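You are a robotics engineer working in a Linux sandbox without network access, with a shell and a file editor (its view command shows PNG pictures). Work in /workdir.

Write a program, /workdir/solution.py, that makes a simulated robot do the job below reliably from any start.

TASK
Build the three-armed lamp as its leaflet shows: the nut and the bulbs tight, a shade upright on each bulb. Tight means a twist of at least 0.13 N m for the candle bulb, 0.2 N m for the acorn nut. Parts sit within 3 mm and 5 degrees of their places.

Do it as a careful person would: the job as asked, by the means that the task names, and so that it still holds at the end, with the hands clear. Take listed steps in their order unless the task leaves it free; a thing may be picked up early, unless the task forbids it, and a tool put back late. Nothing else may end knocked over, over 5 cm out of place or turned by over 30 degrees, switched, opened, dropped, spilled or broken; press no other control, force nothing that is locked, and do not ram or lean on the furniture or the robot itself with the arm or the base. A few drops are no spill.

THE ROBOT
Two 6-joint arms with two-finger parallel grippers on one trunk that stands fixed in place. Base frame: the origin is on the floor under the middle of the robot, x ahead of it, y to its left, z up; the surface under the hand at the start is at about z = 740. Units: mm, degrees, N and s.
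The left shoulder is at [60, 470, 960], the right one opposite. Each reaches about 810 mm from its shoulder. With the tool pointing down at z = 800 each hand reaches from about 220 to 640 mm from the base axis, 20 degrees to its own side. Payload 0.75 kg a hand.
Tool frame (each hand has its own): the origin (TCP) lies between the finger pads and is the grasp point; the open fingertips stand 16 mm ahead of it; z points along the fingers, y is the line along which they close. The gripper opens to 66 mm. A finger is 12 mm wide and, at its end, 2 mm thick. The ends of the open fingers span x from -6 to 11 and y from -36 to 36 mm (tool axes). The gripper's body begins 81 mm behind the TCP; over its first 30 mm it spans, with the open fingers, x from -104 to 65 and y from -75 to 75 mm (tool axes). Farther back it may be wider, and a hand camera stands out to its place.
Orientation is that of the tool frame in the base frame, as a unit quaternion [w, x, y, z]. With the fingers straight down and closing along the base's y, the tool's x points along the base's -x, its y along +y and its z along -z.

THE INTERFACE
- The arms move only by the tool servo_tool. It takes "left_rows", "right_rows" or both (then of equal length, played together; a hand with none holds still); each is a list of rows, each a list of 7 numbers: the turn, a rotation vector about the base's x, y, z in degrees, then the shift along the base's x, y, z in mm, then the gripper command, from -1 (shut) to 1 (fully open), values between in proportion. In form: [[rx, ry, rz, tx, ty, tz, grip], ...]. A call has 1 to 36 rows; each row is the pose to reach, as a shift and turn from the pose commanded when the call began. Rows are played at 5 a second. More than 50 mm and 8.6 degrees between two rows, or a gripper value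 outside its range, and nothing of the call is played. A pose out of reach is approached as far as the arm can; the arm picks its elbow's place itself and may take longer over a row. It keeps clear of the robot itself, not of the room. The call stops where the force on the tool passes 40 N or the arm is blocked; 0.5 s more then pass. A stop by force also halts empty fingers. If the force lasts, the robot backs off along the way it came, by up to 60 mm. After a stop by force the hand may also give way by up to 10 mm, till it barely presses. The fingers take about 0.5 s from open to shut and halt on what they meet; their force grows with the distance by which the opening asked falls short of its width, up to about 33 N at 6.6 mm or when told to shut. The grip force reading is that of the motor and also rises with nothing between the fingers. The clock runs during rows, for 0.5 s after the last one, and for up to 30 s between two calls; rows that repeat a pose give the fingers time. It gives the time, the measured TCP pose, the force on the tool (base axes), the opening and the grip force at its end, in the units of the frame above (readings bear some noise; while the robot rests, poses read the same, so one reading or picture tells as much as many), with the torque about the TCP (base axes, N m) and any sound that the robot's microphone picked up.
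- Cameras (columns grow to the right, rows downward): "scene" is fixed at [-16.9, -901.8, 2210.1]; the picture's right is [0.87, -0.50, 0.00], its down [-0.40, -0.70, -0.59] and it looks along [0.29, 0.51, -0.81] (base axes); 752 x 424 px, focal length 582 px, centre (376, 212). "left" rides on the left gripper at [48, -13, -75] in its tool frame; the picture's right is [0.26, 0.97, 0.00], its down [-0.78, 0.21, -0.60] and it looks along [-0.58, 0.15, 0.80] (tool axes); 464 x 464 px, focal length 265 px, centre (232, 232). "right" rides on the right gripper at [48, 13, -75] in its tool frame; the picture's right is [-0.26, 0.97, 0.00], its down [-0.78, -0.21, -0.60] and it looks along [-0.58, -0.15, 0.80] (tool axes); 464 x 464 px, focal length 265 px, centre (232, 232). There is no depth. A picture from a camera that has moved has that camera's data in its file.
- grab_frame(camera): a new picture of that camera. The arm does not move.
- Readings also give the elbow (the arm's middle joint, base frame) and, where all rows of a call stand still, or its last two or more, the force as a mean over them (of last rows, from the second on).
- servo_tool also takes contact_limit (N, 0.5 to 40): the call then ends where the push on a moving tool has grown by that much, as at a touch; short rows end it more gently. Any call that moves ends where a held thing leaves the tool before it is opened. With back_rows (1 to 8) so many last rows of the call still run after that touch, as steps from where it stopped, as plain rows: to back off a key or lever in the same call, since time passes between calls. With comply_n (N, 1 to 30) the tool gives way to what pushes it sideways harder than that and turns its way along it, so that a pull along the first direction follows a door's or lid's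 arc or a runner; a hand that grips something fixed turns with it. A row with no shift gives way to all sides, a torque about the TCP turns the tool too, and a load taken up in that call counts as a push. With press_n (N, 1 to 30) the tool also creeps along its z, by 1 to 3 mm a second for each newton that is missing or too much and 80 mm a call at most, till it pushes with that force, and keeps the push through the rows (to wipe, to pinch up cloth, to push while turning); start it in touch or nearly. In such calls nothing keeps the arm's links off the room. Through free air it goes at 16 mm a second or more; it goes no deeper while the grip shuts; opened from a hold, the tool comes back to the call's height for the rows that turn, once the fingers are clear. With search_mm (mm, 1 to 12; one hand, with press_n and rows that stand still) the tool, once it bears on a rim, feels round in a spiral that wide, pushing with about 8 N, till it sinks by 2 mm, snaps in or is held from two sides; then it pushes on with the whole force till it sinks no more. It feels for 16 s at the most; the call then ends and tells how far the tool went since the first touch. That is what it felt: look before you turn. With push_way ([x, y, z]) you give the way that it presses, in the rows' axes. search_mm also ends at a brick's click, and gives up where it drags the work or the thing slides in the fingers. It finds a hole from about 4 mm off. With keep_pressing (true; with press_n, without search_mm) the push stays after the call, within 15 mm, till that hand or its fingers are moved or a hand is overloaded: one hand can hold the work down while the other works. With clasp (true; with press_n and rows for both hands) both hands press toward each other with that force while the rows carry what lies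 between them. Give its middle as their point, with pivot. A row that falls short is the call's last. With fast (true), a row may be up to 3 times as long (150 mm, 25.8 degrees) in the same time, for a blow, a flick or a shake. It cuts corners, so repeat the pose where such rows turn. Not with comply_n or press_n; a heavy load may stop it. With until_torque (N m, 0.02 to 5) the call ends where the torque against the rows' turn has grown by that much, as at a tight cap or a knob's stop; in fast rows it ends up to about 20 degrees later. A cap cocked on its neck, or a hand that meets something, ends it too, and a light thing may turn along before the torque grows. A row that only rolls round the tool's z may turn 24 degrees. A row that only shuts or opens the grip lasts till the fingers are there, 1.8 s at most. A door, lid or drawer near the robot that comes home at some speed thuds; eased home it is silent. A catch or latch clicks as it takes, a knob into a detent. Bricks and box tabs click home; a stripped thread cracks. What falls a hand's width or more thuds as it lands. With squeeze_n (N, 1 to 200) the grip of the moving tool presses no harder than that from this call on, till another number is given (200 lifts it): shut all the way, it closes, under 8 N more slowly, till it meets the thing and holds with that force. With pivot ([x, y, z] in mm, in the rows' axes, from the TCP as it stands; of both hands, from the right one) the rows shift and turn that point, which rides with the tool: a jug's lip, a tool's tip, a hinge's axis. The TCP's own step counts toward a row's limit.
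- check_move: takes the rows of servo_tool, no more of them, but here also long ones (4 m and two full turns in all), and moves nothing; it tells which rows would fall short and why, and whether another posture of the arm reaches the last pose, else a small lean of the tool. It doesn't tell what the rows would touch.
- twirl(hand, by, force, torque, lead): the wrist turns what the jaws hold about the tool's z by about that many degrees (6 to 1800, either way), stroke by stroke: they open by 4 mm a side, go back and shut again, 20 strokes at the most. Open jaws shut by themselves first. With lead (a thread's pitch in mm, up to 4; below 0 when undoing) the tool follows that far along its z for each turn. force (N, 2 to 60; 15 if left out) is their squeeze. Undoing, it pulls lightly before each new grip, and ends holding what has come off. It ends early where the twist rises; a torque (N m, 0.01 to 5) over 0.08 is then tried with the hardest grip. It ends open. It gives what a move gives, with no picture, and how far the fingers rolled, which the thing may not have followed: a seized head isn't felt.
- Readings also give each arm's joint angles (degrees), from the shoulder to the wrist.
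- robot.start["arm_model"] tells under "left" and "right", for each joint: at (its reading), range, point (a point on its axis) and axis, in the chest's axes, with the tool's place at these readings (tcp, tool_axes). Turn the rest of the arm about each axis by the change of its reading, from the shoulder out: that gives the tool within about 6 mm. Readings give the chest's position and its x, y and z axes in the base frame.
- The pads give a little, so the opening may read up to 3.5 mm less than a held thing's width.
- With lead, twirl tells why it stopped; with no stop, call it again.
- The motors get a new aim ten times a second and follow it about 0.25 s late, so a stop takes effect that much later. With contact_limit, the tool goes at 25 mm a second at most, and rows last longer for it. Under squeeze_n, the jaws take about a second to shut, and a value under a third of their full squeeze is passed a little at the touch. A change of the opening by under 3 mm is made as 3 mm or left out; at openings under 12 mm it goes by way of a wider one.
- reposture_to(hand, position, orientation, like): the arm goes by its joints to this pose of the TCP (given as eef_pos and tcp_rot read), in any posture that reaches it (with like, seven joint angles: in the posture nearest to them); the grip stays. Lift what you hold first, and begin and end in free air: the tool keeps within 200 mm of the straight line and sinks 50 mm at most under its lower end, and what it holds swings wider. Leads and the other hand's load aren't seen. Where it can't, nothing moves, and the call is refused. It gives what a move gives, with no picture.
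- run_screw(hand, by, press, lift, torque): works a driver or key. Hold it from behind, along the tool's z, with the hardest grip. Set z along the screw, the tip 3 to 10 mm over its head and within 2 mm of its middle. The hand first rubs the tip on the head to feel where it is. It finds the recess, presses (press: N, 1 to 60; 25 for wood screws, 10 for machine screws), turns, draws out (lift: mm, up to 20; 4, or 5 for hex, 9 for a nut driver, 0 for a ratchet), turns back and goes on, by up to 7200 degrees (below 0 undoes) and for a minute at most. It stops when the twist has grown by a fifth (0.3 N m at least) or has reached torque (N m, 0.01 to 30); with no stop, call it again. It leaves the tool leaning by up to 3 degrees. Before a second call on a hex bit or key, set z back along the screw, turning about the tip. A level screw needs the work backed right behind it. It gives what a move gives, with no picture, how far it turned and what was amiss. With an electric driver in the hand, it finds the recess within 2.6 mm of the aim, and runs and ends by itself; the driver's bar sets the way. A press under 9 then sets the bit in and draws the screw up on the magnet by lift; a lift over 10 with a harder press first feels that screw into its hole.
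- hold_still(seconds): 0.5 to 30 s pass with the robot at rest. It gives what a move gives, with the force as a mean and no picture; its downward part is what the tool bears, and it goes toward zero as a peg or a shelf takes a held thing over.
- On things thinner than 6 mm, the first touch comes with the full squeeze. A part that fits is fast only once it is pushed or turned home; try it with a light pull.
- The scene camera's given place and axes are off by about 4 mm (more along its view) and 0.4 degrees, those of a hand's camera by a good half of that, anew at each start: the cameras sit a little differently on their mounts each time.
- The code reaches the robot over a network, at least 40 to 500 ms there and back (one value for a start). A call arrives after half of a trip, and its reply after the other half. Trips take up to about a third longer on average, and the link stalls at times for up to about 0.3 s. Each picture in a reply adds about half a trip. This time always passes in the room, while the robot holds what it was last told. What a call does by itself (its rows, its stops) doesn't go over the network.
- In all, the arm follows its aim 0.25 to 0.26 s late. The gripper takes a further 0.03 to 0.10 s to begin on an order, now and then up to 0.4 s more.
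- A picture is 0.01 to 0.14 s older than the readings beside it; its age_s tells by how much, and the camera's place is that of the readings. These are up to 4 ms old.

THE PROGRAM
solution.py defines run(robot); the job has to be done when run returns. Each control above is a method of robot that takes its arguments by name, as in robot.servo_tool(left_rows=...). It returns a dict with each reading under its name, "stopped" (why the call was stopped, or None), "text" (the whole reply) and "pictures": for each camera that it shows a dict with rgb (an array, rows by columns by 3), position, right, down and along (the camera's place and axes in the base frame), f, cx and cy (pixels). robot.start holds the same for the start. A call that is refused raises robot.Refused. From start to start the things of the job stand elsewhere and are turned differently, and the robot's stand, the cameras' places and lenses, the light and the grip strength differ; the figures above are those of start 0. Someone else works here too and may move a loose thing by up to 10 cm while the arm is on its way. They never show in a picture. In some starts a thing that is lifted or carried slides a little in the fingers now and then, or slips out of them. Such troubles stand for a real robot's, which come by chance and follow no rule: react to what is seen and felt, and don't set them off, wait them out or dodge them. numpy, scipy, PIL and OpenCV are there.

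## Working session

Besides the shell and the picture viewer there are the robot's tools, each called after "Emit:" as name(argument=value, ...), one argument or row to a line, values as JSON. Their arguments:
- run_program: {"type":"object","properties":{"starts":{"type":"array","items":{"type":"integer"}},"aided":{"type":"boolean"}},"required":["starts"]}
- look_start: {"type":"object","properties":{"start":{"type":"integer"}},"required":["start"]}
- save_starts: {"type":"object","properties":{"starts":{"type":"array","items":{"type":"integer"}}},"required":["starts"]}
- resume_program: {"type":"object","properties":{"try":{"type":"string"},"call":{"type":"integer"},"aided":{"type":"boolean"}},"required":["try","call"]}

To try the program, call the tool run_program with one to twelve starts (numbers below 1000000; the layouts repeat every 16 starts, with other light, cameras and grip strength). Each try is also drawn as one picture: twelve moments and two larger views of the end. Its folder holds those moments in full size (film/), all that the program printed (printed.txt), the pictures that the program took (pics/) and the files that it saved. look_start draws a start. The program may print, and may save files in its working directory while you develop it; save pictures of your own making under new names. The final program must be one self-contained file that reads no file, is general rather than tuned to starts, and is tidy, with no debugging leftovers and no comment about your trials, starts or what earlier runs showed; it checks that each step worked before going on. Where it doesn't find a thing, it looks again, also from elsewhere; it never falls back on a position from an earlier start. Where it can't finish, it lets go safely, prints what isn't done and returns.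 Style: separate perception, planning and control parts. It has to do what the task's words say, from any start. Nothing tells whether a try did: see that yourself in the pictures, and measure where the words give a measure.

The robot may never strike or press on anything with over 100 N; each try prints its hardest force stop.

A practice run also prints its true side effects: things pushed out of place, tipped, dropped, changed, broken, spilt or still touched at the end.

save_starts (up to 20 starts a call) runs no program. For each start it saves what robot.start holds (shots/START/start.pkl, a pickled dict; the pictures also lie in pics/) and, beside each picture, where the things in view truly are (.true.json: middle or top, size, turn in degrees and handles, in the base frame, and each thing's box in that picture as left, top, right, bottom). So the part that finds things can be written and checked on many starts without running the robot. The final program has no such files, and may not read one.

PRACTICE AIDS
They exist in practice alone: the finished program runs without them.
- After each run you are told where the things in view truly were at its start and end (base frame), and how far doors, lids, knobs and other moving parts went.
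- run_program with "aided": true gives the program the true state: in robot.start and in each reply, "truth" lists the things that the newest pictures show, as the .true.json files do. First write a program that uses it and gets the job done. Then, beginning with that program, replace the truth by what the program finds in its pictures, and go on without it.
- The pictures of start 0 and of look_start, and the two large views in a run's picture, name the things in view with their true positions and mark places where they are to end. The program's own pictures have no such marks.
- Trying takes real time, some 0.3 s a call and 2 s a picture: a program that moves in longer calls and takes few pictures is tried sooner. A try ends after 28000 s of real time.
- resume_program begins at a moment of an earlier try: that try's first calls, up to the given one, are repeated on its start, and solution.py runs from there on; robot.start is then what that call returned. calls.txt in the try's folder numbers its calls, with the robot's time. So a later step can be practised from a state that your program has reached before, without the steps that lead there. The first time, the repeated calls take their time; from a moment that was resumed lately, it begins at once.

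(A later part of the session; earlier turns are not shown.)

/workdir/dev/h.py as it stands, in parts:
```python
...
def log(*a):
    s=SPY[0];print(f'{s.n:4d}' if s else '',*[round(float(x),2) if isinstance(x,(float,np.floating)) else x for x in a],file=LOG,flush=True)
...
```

Emit:
run_program(
  starts=[112,114,117,119,122,124],
)

```text
start 112: the program ran to its end; ended at 1786 s after 909 calls; force stops 0; side effects: none; picture: runs/024_start112/film.png
truly, at the start (base frame, mm): lamp column middle [606.0, 124.0, 807.0], turned -113.0 degrees; lamp arm middle [530.0, 464.0, 783.0], turned -55.0 degrees; candle sleeve middle [296.0, 211.0, 764.0], turned -42.0 degrees; small red shade middle [623.0, -115.0, 778.0], turned -82.0 degrees; lamp arm middle [576.0, 317.0, 805.0], turned 88.0 degrees; candle sleeve middle [456.0, -384.0, 764.0], turned 7.0 degrees; small red shade middle [629.0, -294.0, 778.0], turned 100.0 degrees; lamp arm middle [685.0, 353.0, 764.0], turned -56.0 degrees; candle sleeve middle [497.0, -339.0, 764.0], turned -107.0 degrees; small red shade middle [494.0, -183.0, 778.0], turned -180.0 degrees; column cover middle [392.0, -29.0, 748.0], turned -32.0 degrees; candle bulb middle [382.0, 61.0, 757.0], turned -60.0 degrees; candle bulb middle [293.0, 332.0, 757.0], turned -178.0 degrees; candle bulb middle [359.0, 187.0, 757.0], turned -37.0 degrees; acorn nut middle [577.0, -14.0, 753.0], turned 85.0 degrees; bulb rack middle [385.0, 340.0, 751.0], turned -90.0 degrees
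truly, at the end (base frame, mm): lamp column middle [348.0, 8.0, 807.0], turned -136.0 degrees; lamp arm middle [369.0, 78.0, 847.0], turned 73.0 degrees; candle sleeve middle [380.0, 113.0, 867.0], turned 2.0 degrees; small red shade middle [380.0, 114.0, 927.0], turned -60.0 degrees; lamp arm middle [397.0, -46.0, 846.0], turned -48.0 degrees; candle sleeve middle [242.0, -19.0, 867.0], turned -3.0 degrees; small red shade middle [422.0, -74.0, 927.0], turned 161.0 degrees; lamp arm middle [277.0, -10.0, 846.0], turned -166.0 degrees; candle sleeve middle [422.0, -73.0, 867.0], turned -108.0 degrees; small red shade middle [242.0, -19.0, 928.0], turned -168.0 degrees; column cover middle [348.0, 8.0, 857.0], turned 60.0 degrees; candle bulb middle [422.0, -74.0, 918.0], turned 138.0 degrees; candle bulb middle [380.0, 113.0, 918.0], turned 55.0 degrees; candle bulb middle [241.0, -20.0, 918.0], turned 34.0 degrees; acorn nut middle [348.0, 8.0, 883.0], turned -129.0 degrees; bulb rack middle [385.0, 340.0, 751.0], turned -90.0 degrees
Trying again: the arm is not where it should be
Trying again: the sleeve is not where it was
The lamp is built.

start 114: the program ran to its end; ended at 989 s after 400 calls; force stops 0; side effects: none; picture: runs/024_start114/film.png
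truly, at the start (base frame, mm): lamp column middle [520.0, 12.0, 807.0], turned 90.0 degrees; lamp arm middle [391.0, 282.0, 805.0], turned 97.0 degrees; candle sleeve middle [417.0, -371.0, 764.0], turned -25.0 degrees; small red shade middle [352.0, -25.0, 778.0], turned -36.0 degrees; lamp arm middle [457.0, 290.0, 805.0], turned 97.0 degrees; candle sleeve middle [347.0, -149.0, 764.0], turned -77.0 degrees; small red shade middle [566.0, -373.0, 778.0], turned -6.0 degrees; lamp arm middle [489.0, 397.0, 763.0], turned -111.0 degrees; candle sleeve middle [358.0, -228.0, 764.0], turned 19.0 degrees; small red shade middle [308.0, -436.0, 778.0], turned -155.0 degrees; column cover middle [217.0, 12.0, 748.0], turned -135.0 degrees; candle bulb middle [466.0, 159.0, 757.0], turned 109.0 degrees; candle bulb middle [292.0, 468.0, 757.0], turned -121.0 degrees; candle bulb middle [370.0, 125.0, 757.0], turned 52.0 degrees; acorn nut middle [413.0, -171.0, 753.0], turned 115.0 degrees; sleeve board middle [270.0, -235.0, 753.0], turned -90.0 degrees
truly, at the end (base frame, mm): lamp column middle [322.0, -28.0, 807.0], turned 122.0 degrees; lamp arm middle [320.0, 46.0, 846.0], turned 92.0 degrees; candle sleeve middle [417.0, -371.0, 764.0], turned -25.0 degrees; small red shade middle [466.0, -499.0, 778.0], turned -38.0 degrees; lamp arm middle [259.0, -66.0, 846.0], turned -148.0 degrees; candle sleeve middle [347.0, -149.0, 764.0], turned -77.0 degrees; small red shade middle [566.0, -373.0, 778.0], turned -6.0 degrees; lamp arm middle [386.0, -63.0, 846.0], turned -28.0 degrees; candle sleeve middle [358.0, -228.0, 764.0], turned 19.0 degrees; small red shade middle [308.0, -436.0, 778.0], turned -155.0 degrees; column cover middle [217.0, 12.0, 748.0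], turned -135.0 degrees; candle bulb middle [466.0, 159.0, 757.0], turned 109.0 degrees; candle bulb middle [292.0, 468.0, 757.0], turned -121.0 degrees; candle bulb middle [370.0, 125.0, 757.0], turned 52.0 degrees; acorn nut middle [413.0, -171.0, 753.0], turned 115.0 degrees; bulb rack middle [285.0, 290.0, 751.0], turned -90.0 degrees
Trying again: no grasp was found for the cover
Trying again: no grasp was found for the cover
Trying again: no grasp was found for the cover
Trying again: no grasp was found for the cover
Trying again: no grasp was found for the cover
Trying again: no grasp was found for the cover
Not done: 1 x cover, 1 x nut, 3 x sleeve, 3 x bulb, 3 x shade

start 117: the program ran to its end; ended at 1991 s after 917 calls; force stops 0; side effects: none; picture: runs/024_start117/film.png
truly, at the start (base frame, mm): lamp column middle [466.0, 77.0, 807.0], turned 178.0 degrees; lamp arm middle [508.0, 343.0, 805.0], turned 70.0 degrees; candle sleeve middle [390.0, -324.0, 764.0], turned 154.0 degrees; small red shade middle [609.0, -152.0, 778.0], turned 13.0 degrees; lamp arm middle [570.0, 320.0, 805.0], turned 70.0 degrees; candle sleeve middle [617.0, 20.0, 764.0], turned 120.0 degrees; small red shade middle [682.0, -345.0, 778.0], turned -16.0 degrees; lamp arm middle [414.0, 491.0, 783.0], turned -160.0 degrees; candle sleeve middle [569.0, -274.0, 764.0], turned -145.0 degrees; small red shade middle [480.0, -250.0, 778.0], turned -90.0 degrees; column cover middle [443.0, -146.0, 748.0], turned 130.0 degrees; candle bulb middle [363.0, 193.0, 757.0], turned -79.0 degrees; candle bulb middle [316.0, 305.0, 757.0], turned -125.0 degrees; candle bulb middle [627.0, 161.0, 757.0], turned -66.0 degrees; acorn nut middle [446.0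, -68.0, 753.0], turned -37.0 degrees; sleeve board middle [370.0, -185.0, 753.0], turned -90.0 degrees
truly, at the end (base frame, mm): lamp column middle [367.0, 38.0, 807.0], turned 176.0 degrees; lamp arm middle [362.0, -35.0, 846.0], turned -94.0 degrees; small red shade middle [466.0, 85.0, 927.0], turned 17.0 degrees; candle sleeve middle [466.0, 84.0, 867.0], turned -16.0 degrees; small red shade middle [276.0, 100.0, 927.0], turned 86.0 degrees; lamp arm middle [433.0, 69.0, 847.0], turned 24.0 degrees; small red shade middle [360.0, -72.0, 927.0], turned -126.0 degrees; column cover middle [367.0, 38.0, 857.0], turned 10.0 degrees; candle bulb middle [360.0, -72.0, 918.0], turned 89.0 degrees; candle bulb middle [467.0, 84.0, 918.0], turned -162.0 degrees; candle bulb middle [276.0, 100.0, 918.0], turned 56.0 degrees; acorn nut middle [367.0, 38.0, 883.0], turned -68.0 degrees; bulb rack middle [385.0, 340.0, 751.0], turned -90.0 degrees; sleeve board middle [370.0, -185.0, 753.0], turned -90.0 degrees; arm rack middle [564.0, 317.0, 767.0], turned 69.0 degrees
The lamp is built.

start 119: the program ran to its end; ended at 2048 s after 1023 calls; force stops 0; side effects: none; picture: runs/024_start119/film.png
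truly, at the start (base frame, mm): lamp column middle [611.0, 57.0, 807.0], turned -88.0 degrees; lamp arm middle [317.0, 470.0, 783.0], turned 80.0 degrees; candle sleeve middle [314.0, -197.0, 764.0], turned -29.0 degrees; small red shade middle [613.0, -195.0, 778.0], turned -100.0 degrees; lamp arm middle [477.0, 148.0, 758.0], turned 0.0 degrees; candle sleeve middle [354.0, -54.0, 764.0], turned 130.0 degrees; small red shade middle [606.0, -375.0, 778.0], turned -167.0 degrees; lamp arm middle [719.0, 385.0, 756.0], turned 134.0 degrees; candle sleeve middle [419.0, -138.0, 776.0], turned -50.0 degrees; small red shade middle [418.0, -382.0, 778.0], turned -15.0 degrees; column cover middle [473.0, 166.0, 748.0], turned -123.0 degrees; candle bulb middle [635.0, 438.0, 757.0], turned -139.0 degrees; candle bulb middle [502.0, 477.0, 757.0], turned -166.0 degrees; candle bulb middle [429.0, 42.0, 757.0], turned -111.0 degrees; acorn nut middle [493.0, -127.0, 753.0], turned -97.0 degrees; sleeve board middle [397.0, -119.0, 753.0], turned -93.0 degrees
truly, at the end (base frame, mm): lamp column middle [375.0, 71.0, 807.0], turned -87.0 degrees; lamp arm middle [448.0, 72.0, 846.0], turned 0.0 degrees; small red shade middle [319.0, 166.0, 927.0], turned -98.0 degrees; lamp arm middle [341.0, 6.0, 847.0], turned -117.0 degrees; small red shade middle [486.0, 73.0, 927.0], turned -103.0 degrees; lamp arm middle [337.0, 134.0, 846.0], turned 120.0 degrees; candle sleeve middle [318.0, 166.0, 867.0], turned -57.0 degrees; small red shade middle [324.0, -27.0, 928.0], turned -171.0 degrees; column cover middle [375.0, 71.0, 857.0], turned 166.0 degrees; candle bulb middle [319.0, 166.0, 918.0], turned 80.0 degrees; acorn nut middle [375.0, 71.0, 883.0], turned -120.0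 degrees; bulb rack middle [385.0, 340.0, 751.0], turned -90.0 degrees; arm rack middle [560.0, 313.0, 767.0], turned 90.0 degrees; sleeve board middle [397.0, -119.0, 753.0], turned -93.0 degrees
Trying again: the right hand did not get its grip
The lamp is built.

start 122: the program ran to its end; ended at 2573 s after 1281 calls; force stops 0; side effects: none; picture: runs/024_start122/film.png
truly, at the start (base frame, mm): lamp column middle [463.0, 240.0, 807.0], turned -9.0 degrees; lamp arm middle [684.0, 440.0, 783.0], turned -79.0 degrees; candle sleeve middle [580.0, 0.0, 764.0], turned 34.0 degrees; small red shade middle [623.0, -99.0, 778.0], turned -163.0 degrees; lamp arm middle [487.0, 490.0, 760.0], turned 11.0 degrees; candle sleeve middle [323.0, -91.0, 764.0], turned -66.0 degrees; small red shade middle [637.0, -282.0, 778.0], turned 89.0 degrees; lamp arm middle [583.0, 101.0, 756.0], turned -67.0 degrees; candle sleeve middle [492.0, 50.0, 764.0], turned -134.0 degrees; small red shade middle [479.0, -88.0, 778.0], turned -176.0 degrees; column cover middle [360.0, 42.0, 748.0], turned 5.0 degrees; candle bulb middle [306.0, 458.0, 757.0], turned -11.0 degrees; candle bulb middle [301.0, 281.0, 757.0], turned 169.0 degrees; candle bulb middle [358.0, 119.0, 757.0], turned -62.0 degrees; acorn nut middle [438.0, 107.0, 753.0], turned -164.0 degrees; sleeve board middle [370.0, -85.0, 753.0], turned -90.0 degrees
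truly, at the end (base frame, mm): lamp column middle [380.0, 193.0, 807.0], turned -25.0 degrees; lamp arm middle [422.0, 133.0, 846.0], turned -56.0 degrees; candle sleeve middle [442.0, 102.0, 867.0], turned 147.0 degrees; small red shade middle [270.0, 183.0, 928.0], turned -129.0 degrees; lamp arm middle [413.0, 258.0, 847.0], turned 63.0 degrees; candle sleeve middle [430.0, 291.0, 867.0], turned -3.0 degrees; small red shade middle [443.0, 103.0, 927.0], turned 96.0 degrees; lamp arm middle [307.0, 186.0, 846.0], turned -175.0 degrees; candle sleeve middle [271.0, 184.0, 867.0], turned -115.0 degrees; small red shade middle [429.0, 292.0, 927.0], turned -45.0 degrees; column cover middle [381.0, 193.0, 857.0], turned 52.0 degrees; candle bulb middle [430.0, 291.0, 918.0], turned 136.0 degrees; candle bulb middle [271.0, 183.0, 918.0], turned 159.0 degrees; acorn nut middle [380.0, 193.0, 883.0], turned -141.0 degrees; bulb rack middle [385.0, 440.0, 751.0], turned -90.0 degrees; arm rack middle [560.0, 412.0, 767.0], turned 90.0 degrees
Trying again: the bulb is not on its thread
Trying again: the bulb is not on its thread
Trying again: the right arm cannot reach that far
The lamp is built.

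start 124: the program ran to its end; ended at 1763 s after 934 calls; force stops 2, the hardest at 43 N; side effects: none; picture: runs/024_start124/film.png
truly, at the start (base frame, mm): lamp column middle [463.0, -27.0, 807.0], turned -94.0 degrees; lamp arm middle [374.0, 273.0, 805.0], turned 95.0 degrees; candle sleeve middle [476.0, -301.0, 764.0], turned 6.0 degrees; small red shade middle [569.0, -181.0, 778.0], turned 6.0 degrees; lamp arm middle [440.0, 279.0, 805.0], turned 95.0 degrees; candle sleeve middle [311.0, 70.0, 764.0], turned 144.0 degrees; small red shade middle [619.0, -357.0, 778.0], turned -5.0 degrees; lamp arm middle [561.0, 322.0, 784.0], turned 51.0 degrees; candle sleeve middle [217.0, -171.0, 764.0], turned 158.0 degrees; small red shade middle [413.0, -408.0, 778.0], turned 91.0 degrees; column cover middle [387.0, -220.0, 748.0], turned 122.0 degrees; candle bulb middle [367.0, 506.0, 757.0], turned 10.0 degrees; candle bulb middle [400.0, 418.0, 757.0], turned 101.0 degrees; candle bulb middle [596.0, 67.0, 757.0], turned 30.0 degrees; acorn nut middle [364.0, 87.0, 753.0], turned 75.0 degrees; sleeve board middle [270.0, -235.0, 753.0], turned -90.0 degrees
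truly, at the end (base frame, mm): lamp column middle [343.0, -30.0, 807.0], turned -105.0 degrees; lamp arm middle [413.0, -51.0, 846.0], turned -17.0 degrees; small red shade middle [262.0, -105.0, 927.0], turned -44.0 degrees; lamp arm middle [290.0, -80.0, 846.0], turned -137.0 degrees; candle sleeve middle [317.0, 76.0, 867.0], turned 122.0 degrees; small red shade middle [317.0, 77.0, 927.0], turned 55.0 degrees; lamp arm middle [326.0, 41.0, 847.0], turned 104.0 degrees; small red shade middle [449.0, -62.0, 928.0], turned -21.0 degrees; column cover middle [343.0, -30.0, 857.0], turned 112.0 degrees; candle bulb middle [449.0, -62.0, 918.0], turned 119.0 degrees; candle bulb middle [317.0, 77.0, 918.0], turned 55.0 degrees; candle bulb middle [263.0, -105.0, 918.0], turned 71.0 degrees; acorn nut middle [343.0, -30.0, 883.0], turned 18.0 degrees; bulb rack middle [285.0, 290.0, 751.0], turned -90.0 degrees; sleeve board middle [270.0, -235.0, 753.0], turned -90.0 degrees; arm rack middle [438.0, 274.0, 767.0], turned 94.0 degrees
Trying again: the nut is not on its thread
The lamp is built.
```

```bash
cd /workdir; for s in 112 114 117 119 122 124; do python dev/lg.py 024_start$s; done; ls runs/024_start112/film
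```

```text
024_start112 34:buLv 50:coRv 63:nuRv 81:HL 106:arL 135:arL 166:arLv [184 the arm is not where it should be] 202:arL > 256:coR 285:nuR TR 426:slL [428 the sleeve is not where it was] 438:slL 465:slR 496:slR 530:buL TR 625:buL TL 711:buL TL 802:shR 830:shR 858:shR 909 END clock 1786.4 cpu 149
024_start114 53:shRv 70:HR 94:HR 112:HR 137:arL 165:arL 207:arL > [258 no grasp was found for the cover] [268 no grasp was found for the cover] [300 no grasp was found for the cover] [332 no grasp was found for the cover] [365 no grasp was found for the cover] [398 no grasp was found for the cover] 400 END clock 988.9 cpu 201
024_start117 34:slLv 55:HL 74:arL 104:arL 135:arL 169:coR 197:nuR TL 377:slL 408:slR 438:slR 474:buL TR 576:buL TL 691:buL > TL 804:shR 835:shR 866:shR 917 END clock 1990.7 cpu 123
024_start119 34:buLv 49:arLv 68:coLv 84:HL 103:HL 121:HL 138:HL 168:slRv 184:arL 214:arL > 265:arL > > 332:coL 359:nuR [367 the right hand did not get its grip] 379:nuR TL 516:slR 552:slR 581:slR 614:buL TL 711:buL TL 813:buL TR 915:shR 947:shR 978:shR 1023 END clock 2048.2 cpu 140
024_start122 40:buLv 56:nuLv 73:HL 94:arL > > 154:arL > > 227:arL > > 331:coL 376:nuL TL 519:slL 548:slR 606:slLv 624:slL 655:buL [698 the bulb is not on its thread] TL [778 the bulb is not on its thread] 790:buL TL 891:buL TL 1003:buL > [1037 the right arm cannot reach that far] 1065:buR TL 1171:shL 1200:shR 1240:shR 1281 END clock 2572.9 cpu 208
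024_start124 34:slLv 51:HR 72:nuLv 88:arL 121:arL 156:arL 185:coR 221:nuL TR [371 the nut is not on its thread] TR 447:slL 484:slR 514:slR 546:buL TR 649:buL TR 743:buL TL 834:shR 863:shR 888:shR 934 END clock 1762.5 cpu 126
00_0s.png
01_41s.png
02_120s.png
03_186s.png
04_296s.png
05_417s.png
06_640s.png
07_884s.png
08_1093s.png
09_1279s.png
10_1579s.png
11_1786s.png
```

View /workdir/runs/024_start122/film.png

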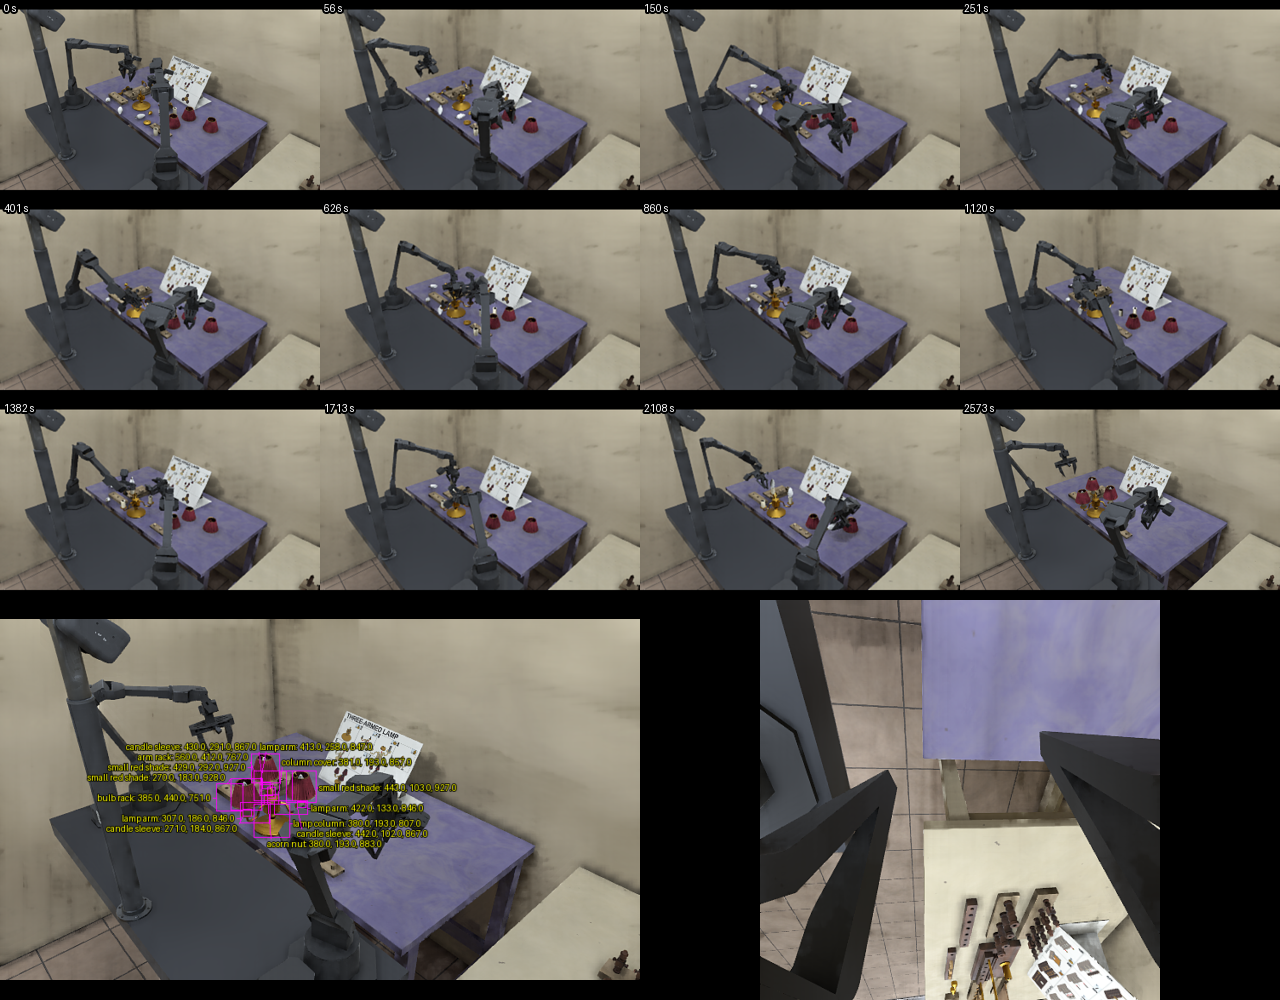

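```bash
cd /workdir; echo 124; python dev/lg.py 024_start124 255 392 'refit|recheck' | head -40; echo 122; python dev/lg.py 024_start122 655 790 'recheck|stock|look at' | cut -c1-150 | head -90
```

```text
124
 262 tighten nut right [1.4 1.0 -.51]
 265 around .66 [-.09 .38 .11 -.86 -.32 .71]
 276 stroke .00 idle .02 [2.0 1.5 -.56] w 25.5
 286 stroke .00 idle .06 [2.4 1.7 -1.0] w 25.2
 296 stroke .00 idle .02 [2.8 1.6 -2.1] w 24.6
 309 stroke .00 idle .03 [2.9 1.9 -3.0] w 23.7
 322 stroke .00 idle .02 [2.3 2.0 -3.6] w 24.9
 333 stroke .00 idle .10 [1.1 2.1 -3.8] w 24.6
 345 call {'until_torque': .08} | stopped in row 16 (right hand): the torque grew by the amount asked
 359 twists [.00 .21 .05 .20 .29 .01 .05 .02 .06 .09 .12 .15 .15 .16 -.02] idle .04 rolled 133
 359 stroke .24 idle .04 [.36 2.3 -4.4] w 19.8
 368 call {} | stopped in row 1 (right hand): the force on the tool passed its limit at 43 N (the readings are from after the stop)
 370 call {} | stopped in row 2 (right hand): the force on the tool passed its limit at 40 N (the readings are from after the stop)
 371 MISHAP the nut is not on its thread
 371 at tighten < next_move < work
 383 look at [336 -33.6 891] 4
 383 stock []
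 383 ---- mark clock 739 cpu 61 mem 547
 387 tighten nut right [.67 .46 -8.8]
 392 around .84 [-.00 .09 .37 -.98 .64 -.17]
122
 655 refit column [-.08 -.10 .12 .15 -.52 1.1] [.78 .76] [685 313] q .73
 655 refit arm [-.32 -.22 .24 -.29 -.28 -.20] [.78 .80] [171 141] q .67
 655 refit sleeve [-.56 -.45 -.00 -.42 -.09 .81] [.86 .83] [127 81] q .84
 655 inspect [.72 .43 .81]
 655 ---- mark clock 1319 cpu 118 mem 550
 655 fetch bulb [297 275 757] left scores [3.6 4.4 2.5] width 35.3 lean 15.3 tilt 60 [4.0 3.0]
 658 refit bulb [1.1 -.70 -.36 -.68 -.42 -1.4] [.51] [100] q .50
 663 around .42 [.19 .22 -.09 .52 -.28 .03]
 664 shut [.06 .07 -.08 1.0 -2.0 .59] width 35.3 33.2
 670 load bulb [-1.3 1.8 2.3 1.5 2.9 2.3] [.28 .46] [123 63]
 670 refit column [-.36 -.12 -.06 .35 .24 1.6] [.52 .81] [64 462] q .73
 670 refit arm [-.10 -.24 -.51 -.56 .35 .00] [.54 .86] [78 184] q .71
 670 lined [3.6 3.1 16.2]
 674 load bulb [.37 2.0 -.85 1.8 -1.1 -2.1] [.32 .59] [119 61]
 674 refit column [-.32 -.07 .03 -.08 -.24 1.8] [.57 .81] [112 451] q .72
 674 refit arm [.18 -.19 -.24 -.21 .19 -.22] [.60 .88] [137 175] q .70
 674 lined [2.5 1.8 -1.4]
 678 load bulb [.71 2.5 -1.6 2.0 -2.2 -2.0] [.34 .55] [122 61]
 678 refit column [-.32 -.02 .00 -.10 .08 1.7] [.55 .79] [114 450] q .69
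 678 refit arm [.00 -.06 -.17 -.14 .29 -.06] [.54 .85] [139 175] q .66
 678 lined [3.2 4.3 -.36]
 682 load bulb [-.06 .03 .15 .72 .13 -.59] [.27 .57] [124 61]
 682 refit column [-.37 -.13 .01 -.01 -.09 1.4] [.51 .80] [125 445] q .69
 682 refit arm [.11 .11 -.08 -.16 .22 -.06] [.54 .85] [153 176] q .65
 682 lined [.38 .70 .18]
 686 pressed [.83 3.1 -11.1]
 688 load bulb [-9.2 7.4 -2.3 1.4 1.6 -6.5] [.43 .61] [86 48]
 688 refit column [-.41 .01 -.15 .06 -.10 1.8] [.58 .79] [132 427] q .69
 688 refit arm [-.24 -.02 .01 -.05 -.31 .44] [.60 .83] [167 166] q .65
 688 lowered [6.6 4.2 -9.8]
 693 refit column [-.30 -.01 .02 .05 .19 1.7] [.70 .79] [137 420] q .73
 693 refit arm [-.02 .02 .21 .20 -.22 .15] [.71 .84] [133 166] q .73
 693 refit bulb [-1.8 .51 .00 3.9 3.3 -6.1] [.47 .33] [82 59] q .41
 693 inspect [1.8 5.1 -6.1]
 693 ---- mark clock 1383 cpu 125 mem 550
 698 refit column [.16 .39 -.01 -.02 1.2 2.6] [.69 .67] [564 503] q .66
 698 refit arm [.01 -.03 .24 .05 -.92 .75] [.62 .62] [200 231] q .60
 698 refit bulb [.23 .34 .00 .05 -.51 -.50] [.15 .13] [74 61] q .13
 698 MISHAP the bulb is not on its thread
 698 at tighten < next_move < work
 720 ---- mark clock 1452 cpu 136 mem 550
 724 refit column [-.10 .58 -.04 -.21 .31 1.4] [.80 .66] [560 434] q .71
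 724 refit arm [.05 -.12 -.22 -.07 .27 -.20] [.75 .69] [201 220] q .70
 724 refit bulb [.67 1.5 -.30 -1.3 .37 -.26] [.46 .51] [78 59] q .48
 724 tighten bulb left [10.2 2.2 -7.4]
 729 around .72 [.05 -.02 .36 .81 .60 -.06]
 734 refit column [-.02 .25 -.09 .60 1.1 .94] [.75 .65] [506 391] q .69
 734 refit arm [-.08 -.08 .15 .09 -.09 .21] [.72 .72] [276 190] q .70
 734 refit bulb [.24 1.3 -.23 -1.1 .49 1.2] [.37 .38] [117 31] q .36
 738 call {'until_torque': .08} | stopped in row 20 (left hand): the torque grew by the amount asked
 749 twists [.00 .11 .10 .10 .05 .04 .11 .06 .07 .04 .05 .05] idle .01 rolled 13.4
 750 stroke .11 idle .01 [10.6 1.2 -6.2] w 33.6
 756 refit column [-.08 .27 -1.4 .07 -.31 .26] [.74 .48] [552 410] q .58
 756 refit arm [-.05 .28 -.72 -.68 .26 .54] [.70 .67] [271 197] q .60
 756 refit bulb [.58 -.07 -.06 .71 .59 -1.1] [.15 .25] [80 38] q .14
 761 call {'until_torque': .08} | stopped in row 19 (left hand): the torque grew by the amount asked
 768 twists [.00 .01 -.05 -.01 .02 -.02 .02 .09] idle .07 rolled -.84
 769 stroke .06 idle .07 [10.6 1.3 -6.2] w 32.8
 775 refit column [.01 .33 -.82 .29 .15 .61] [.70 .53] [560 413] q .56
 775 refit arm [.13 .13 -.21 -.12 .06 .07] [.69 .70] [271 196] q .55
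 775 refit bulb [.03 .48 -.07 -.61 -.60 -.73] [.13 .24] [81 38] q .10
 778 MISHAP the bulb is not on its thread
 778 at tighten < next_move < work
 790 ---- mark clock 1597 cpu 143 mem 550
 790 fetch bulb [306 455 757] left scores [3.6 2.4 -8.7] width 35.3 lean 41.9 tilt 60 [4.0 3.0]
```

```bash
cd /workdir; cat > dev/ov.py <<'E'
"""ov.py run:call[,call][:label regex index] ... : sheet of overlays; call may be n/a-b to take a slice"""
import sys,glob,cv2,numpy as np
ims=[]
for a in sys.argv[1:]:
    run,ns=a.split(':');d=glob.glob(f'/workdir/runs/{run}*')[0]
    for n in ns.split(','):
        n,_,sl=n.partition('/');fs=sorted(glob.glob(f'{d}/ov/{int(n):04d}_*.jpg'))
        if sl:i,j=sl.split('~');fs=fs[int(i):int(j) if j else None]
        ims+=[cv2.imread(f) for f in fs]
W=min(4,len(ims));ims+=[ims[0]*0]*(-len(ims)%W)
cv2.imwrite('/tmp/ov.png',np.vstack([np.hstack(ims[i:i+W]) for i in range(0,len(ims),W)]))
E
python dev/ov.py 024_start122:658,670/0~2,682/0~2,693/-2~,724/-1~ 024_start124:262/-2~,337/-2~,338/-2~,339/-2~; grep -n "stock" runs/024_start122/log.txt | head -3 | tr ')' '\n' | grep bulb | cut -c1-80;  ls runs/024_start124/ov | sed -n '/^03[2-6]/p' | cut -c1-4 | uniq | tr '\n' ' '
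```

```text
, ('bulb rack', [384.0, 435.0, 751.0], 0.91
, ('bulb', [306.0, 455.0, 757.0], 0.8
, ('bulb', [355.0, 114.0, 757.0], 0.77
, ('bulb', [297.0, 275.0, 757.0], 0.61
340: 707 stock [('bulb', [635.0, 88.0, 770.0], 0.55
0328 0339 0365 
```

View /tmp/ov.png

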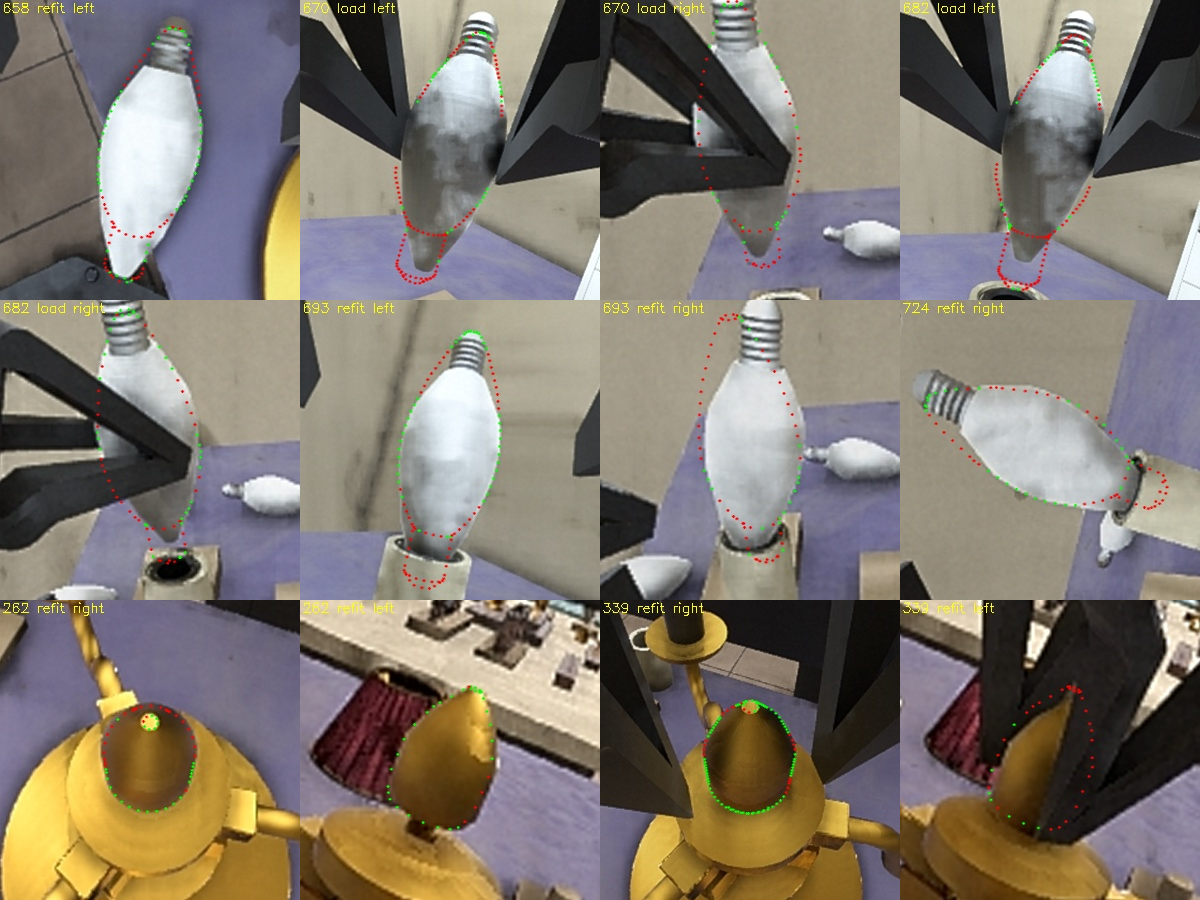

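```bash
cd /workdir; echo 122; python dev/lg.py 024_start122 1003 1066 'recheck|look at|refit (col|arm)' | cut -c1-150; echo 119;  python dev/lg.py 024_start119 359 388 'recheck|look at'| cut -c1-150; echo 112; python dev/lg.py 024_start112 426 446 'look at'| cut -c1-150 | head -24
```

```text
122
1003 refit bulb [-.17 -.87 -.00 -.82 .06 -2.4] [.84 .59] [91 74] q .72
1003 inspect [.88 .82 -2.4]
1003 ---- mark clock 1999 cpu 162 mem 550
1003 fetch bulb [359 306 755] left scores [-15.2] width 35.3 lean 26.6 tilt 120 [4.0 3.0]
1006 refit bulb [.14 .25 .15 .35 .16 .52] [.82] [117] q .79
1011 around .89 [-.14 -.32 -.09 .53 -.26 1.1]
1012 shut [-.36 -.24 .21 1.6 -.86 .48] width 35.3 32.4
1013 hand over bulb to right [410 -117 925] 35.3 True
1018 load bulb [-.18 .38 -.31 -.95 -.56 -.20] [.58 .88] [126 77]
1021 load bulb [-8.2 -.03 3.1 -1.2 -.46 -.80] [.38 .71] [121 72]
1025 around .83 [.05 .09 -.04 .67 -.95 .81]
1026 shut [.19 -.29 -.14 -.27 -.60 .12] width 35.3 32.0
1037 load bulb [-.61 2.6 -.34 -.52 -.25 1.0] [.98 .52] [56 18]
1037 lined [3.7 5.5 13.0]
1037 MISHAP the right arm cannot reach that far
1037 at go < line_up < mount < fit_one < add_part < next_move < work
1048 refit bulb [-.72 1.3 5.3 -3.8 -12.2 .09] [.47] [77] q .47
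1065 stock []
1065 ---- mark clock 2156 cpu 176 mem 550
1065 fetch bulb [443 -273 757] right scores [3.4] width 35.3 lean 42.4 tilt 60 [4.0 3.0]
119
 359 refit column [.22 -.12 -.07 -.05 -.02 .56] [.72 .82] [396 410] q .72
 359 refit cover [-1.0 .12 -.00 .46 .13 .43] [.69 .86] [112 54] q .75
 359 inspect [1.1 .48 .43]
 359 ---- mark clock 758 cpu 63 mem 547
 359 fetch nut [493 -123 753] right scores [1.6] width 24.5 lean 29.8 tilt 60 [4.0 3.6]
 361 refit nut [1.7 -.17 -1.1 -.21 -.39 .82] [.83] [60] q .82
 364 around .68 [-.10 -.15 -.04 -.59 -.75 .38]
 365 shut [.36 .10 -.16 -.92 .77 1.0] width 24.5 .00
 367 MISHAP the right hand did not get its grip
 367 at take < grip < pick_up < fetch < fit_one < add_part < next_move < work
 379 stock [('nut', [492, -25.0, 752], .77)]
 379 ---- mark clock 799 cpu 67 mem 547
 379 fetch nut [492 -24.9 752] right scores [1.1] width 24.5 lean 47.8 tilt 60 [4.0 3.5]
 381 refit nut [2.3 .08 -.67 -.27 -.93 1.2] [.64] [60] q .64
 385 around .41 [-.13 .08 .21 .21 -.47 .49]
 386 shut [-.12 -.07 .14 .69 -.09 .59] width 24.5 25.3
112
 426 refit column [.38 -.20 -.03 .25 1.4 .94] [.74 .74] [606 800] q .70
 426 refit nut [1.1 .62 .01 -.44 1.7 -.29] [.65 .87] [58 42] q .74
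 426 inspect [1.2 1.8 -.29]
 426 ---- mark clock 838 cpu 75 mem 547
 426 fetch sleeve [289 215 764] left scores [5.7 5.0 5.0] width 28 lean .28 tilt .00 [1.6 1.2]
 428 refit sleeve [.01 .21 .00 -.56 -.01 -.01] [.01] [118] q .00
 428 MISHAP the sleeve is not where it was
 428 at grip < pick_up < fetch < fit_one < add_part < next_move < work
 438 recheck shade [619 -110 779] [-.71 .40 -.49] q .69
 438 recheck shade [490 -179 779] [-.69 1.4 .12] q .68
 438 recheck shade [626 -289 778] [.94 -.37 -.99] q .63
 438 recheck bulb rack [377 345 751] [.29 -.65 -.01] q .90
 438 recheck sleeve board [366 -181 753] [-.13 .47 .44] q .85
 438 recheck bulb [284 334 757] [.08 .06 -.22] q .90
 438 recheck bulb [353 192 757] [.46 .09 -.30] q .80
 438 recheck sleeve [289 215 764] [-1.7 1.6 1.6] q .00
 438 recheck column [342 11.7 807] [.08 .46 -.14] q .74
 438 stock [('sleeve', [315, 267, 764], .87)]
 438 ---- mark clock 870 cpu 82 mem 547
 438 fetch sleeve [315 267 764] left scores [5.0 5.0 5.7] width 28 lean .13 tilt .00 [1.6 1.2]
 440 refit sleeve [.13 -.07 .00 -.11 .20 .35] [.91] [119] q .91
 444 around .69 [-.29 -.07 .15 -.18 -.95 .31]
 445 shut [.09 .40 .13 -1.8 .22 -1.2] width 28 26.5
```

```bash
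cd /workdir; for s in 112 117 119 122 124; do grep -h "twists\|inspect\|stroke" runs/024_start$s/log.txt | grep -A2 "twists" | grep -v '^--' | sed 's/  */ /g; s/0\././g; s/idle.*//' | awk '/twists/{t=$0} /inspect/{print t,"|",$3,$4,$5,$6}' | cut -c1-150; done; python - <<'E'
import re,glob,collections,numpy as np
Q=collections.defaultdict(list)
for f in glob.glob('/workdir/runs/024*/log.txt'):
    prev=''
    for l in open(f):
        w=l.split()
        if len(w)>2 and w[1]=='refit':Q[w[2],'grip' if prev in('fetch','haul') else 'other'].append(float(w[-1]))
        if len(w)>2 and w[1]=='load':
            m=re.findall(r'\[([^\]]*)\]',l);s=np.array(m[1].split(),float);c=np.array(m[2].split(),float);Q[w[2],'load'].append(s@c/c.sum())
        if len(w)>1:prev=w[1]
for k in sorted(Q):print(k,len(Q[k]),np.sort(Q[k])[:5].round(2),np.median(Q[k]).round(2))
E
```

```text
 422 twists [. .19 .26 .25 .24 .26 .23 .28 .34]  | [ 1.24 1.75 -.29]
 621 twists [. .09 .16 .19 .2 .19 .19 .25]  | [ .26 .87 -1.31]
 707 twists [. .16 .17 .15 .21 .24]  | [ .38 1.43 -1.47]
 798 twists [. .15 .16 .16 .2 .21 .22 .23]  | [ .63 .93 -.69]
 373 twists [. .21 .22 .17 .26 .3 .29]  | [ 1.08 1.28 -.52]
 572 twists [. .02 .13 .12 .16 .18 .15 .23 .21 .23 .22]  | [ .87 .51 -1.77]
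 687 twists [. .2 .28]  | [ 1.22 1.16 -1.61]
 800 twists [. .11 .21 .23]  | [ .77 .37 -1.35]
 512 twists [. .19 .24 .26 .24 .25 .23 .23 .32 .29]  | [ .71 1.02 -.76]
 707 twists [. .18 .19 .25 .26]  | [ .52 .73 -1.8
 809 twists [. .1 .1 .09 .15 .21 .17 .22 .22 .18 .23 .26]  | [ 2.04 1.79 -2.53]
 911 twists [. .13 .15 .16 .16 .16 .18 .22 .25]  | [ 1.19 1.55 -1.84]
 515 twists [. .2 .22 .24 .27 .26 .26 .31 .35]  | [ 1.43 1.48 -.5
 768 twists [ . .01 -.05 -.01 .02 -.02 .02 .09]  | [ 1.16 .37 -1.3
 887 twists [. .15 .14 .14 .18 .22 .28]  | [ .81 .96 -3.06]
 999 twists [. .09 .13 .09 .1 .16 .12 .18 .18 .22 .21 .2 .44]  | [ .88 .82 -2.37]
1167 twists [. .11 .11 .2 .16 .15 .15 .17 .16 .24 .2 .26]  | [ 1.05 .75 -2.96]
 443 twists [ . .17 .18 .12 .15 .14 -.03 .01 .07 .23 .17 .1 .16 .19 .21 .22 -.01 .24 .36]  | [ 1.27 .67 -.76]
 645 twists [. .08 .16 .19 .18 .2 .21 .26]  | [ .55 .82 -1.33]
 739 twists [. .18 .21 .21 .22 .21 .23 .26]  | [ .57 .8 -2.11]
 830 twists [. .14 .17 .18 .2 .2 .24]  | [ 1.37 .91 -1.4
('arm', 'grip') 20 [0.47 0.54 0.55 0.57 0.58] 0.72
('arm', 'load') 90 [0.45 0.54 0.57 0.59 0.6 ] 0.72
('arm', 'other') 334 [0.03 0.05 0.09 0.12 0.14] 0.71
('bulb', 'grip') 20 [0.5  0.71 0.72 0.74 0.76] 0.81
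('bulb', 'load') 66 [0.34 0.37 0.41 0.41 0.46] 0.62
('bulb', 'other') 115 [0.1  0.13 0.14 0.36 0.41] 0.69
('column', 'grip') 11 [0.73 0.77 0.78 0.79 0.82] 0.83
('column', 'other') 496 [0.19 0.23 0.48 0.5  0.51] 0.72
('cover', 'grip') 7 [0.86 0.87 0.87 0.88 0.88] 0.88
('cover', 'load') 17 [0.77 0.78 0.81 0.83 0.83] 0.85
('cover', 'other') 7 [0.72 0.75 0.83 0.87 0.88] 0.87
('nut', 'grip') 9 [0.63 0.64 0.77 0.81 0.82] 0.82
('nut', 'load') 18 [0.51 0.55 0.62 0.63 0.63] 0.66
('nut', 'other') 59 [0.17 0.56 0.57 0.6  0.6 ] 0.69
('shade', 'grip') 16 [0.55 0.59 0.6  0.61 0.61] 0.67
('shade', 'load') 46 [0.43 0.45 0.45 0.47 0.48] 0.59
('shade', 'other') 31 [0.56 0.6  0.61 0.61 0.62] 0.66
('sleeve', 'grip') 20 [0.   0.54 0.66 0.68 0.68] 0.78
('sleeve', 'load') 50 [0.54 0.56 0.58 0.59 0.66] 0.8
('sleeve', 'other') 19 [0.48 0.7  0.71 0.73 0.73] 0.84
```

```bash
cd /workdir; ls; wc -l src/*.py; cat build.sh; cat /tmp/ed.py
```

```text
build.sh
dev
dry.sh
e1.py
e2.py
fitk.py
kin.py
lib.py
m.py
ml.py
par.sh
pics
runs
sfm.py
shots
solution.py
src
start0
t.py
tt.py
u.py
v
xlib.py
z.py
   208 src/a_geometry.py
   271 src/b_shapes.py
    74 src/c_parts.py
   271 src/d_pictures.py
   140 src/e_fitting.py
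   287 src/f_finding.py
   180 src/h_clearance.py
   325 src/i_grasps.py
   136 src/j_site.py
    46 src/k_leaflet.py
   226 src/m_control.py
   113 src/p_cell.py
    96 src/q_looking.py
   167 src/r_handling.py
   181 src/s_mounting.py
   227 src/t_job.py
  2948 total
#!/bin/bash
# build.sh [extra dev file]  -> solution.py ; lib.py always holds the sources alone
cd /workdir; cat src/[a-z]_*.py > lib.py; cat lib.py "$@" > solution.py
def sub(f,*pairs):
    p='/workdir/src/'+f;import glob;p=glob.glob(p+'*')[0];s=open(p).read()
    for a,b in zip(pairs[::2],pairs[1::2]):
        assert s.count(a)==1,(f,s.count(a),a);s=s.replace(a,b)
    open(p,'w').write(s)
```

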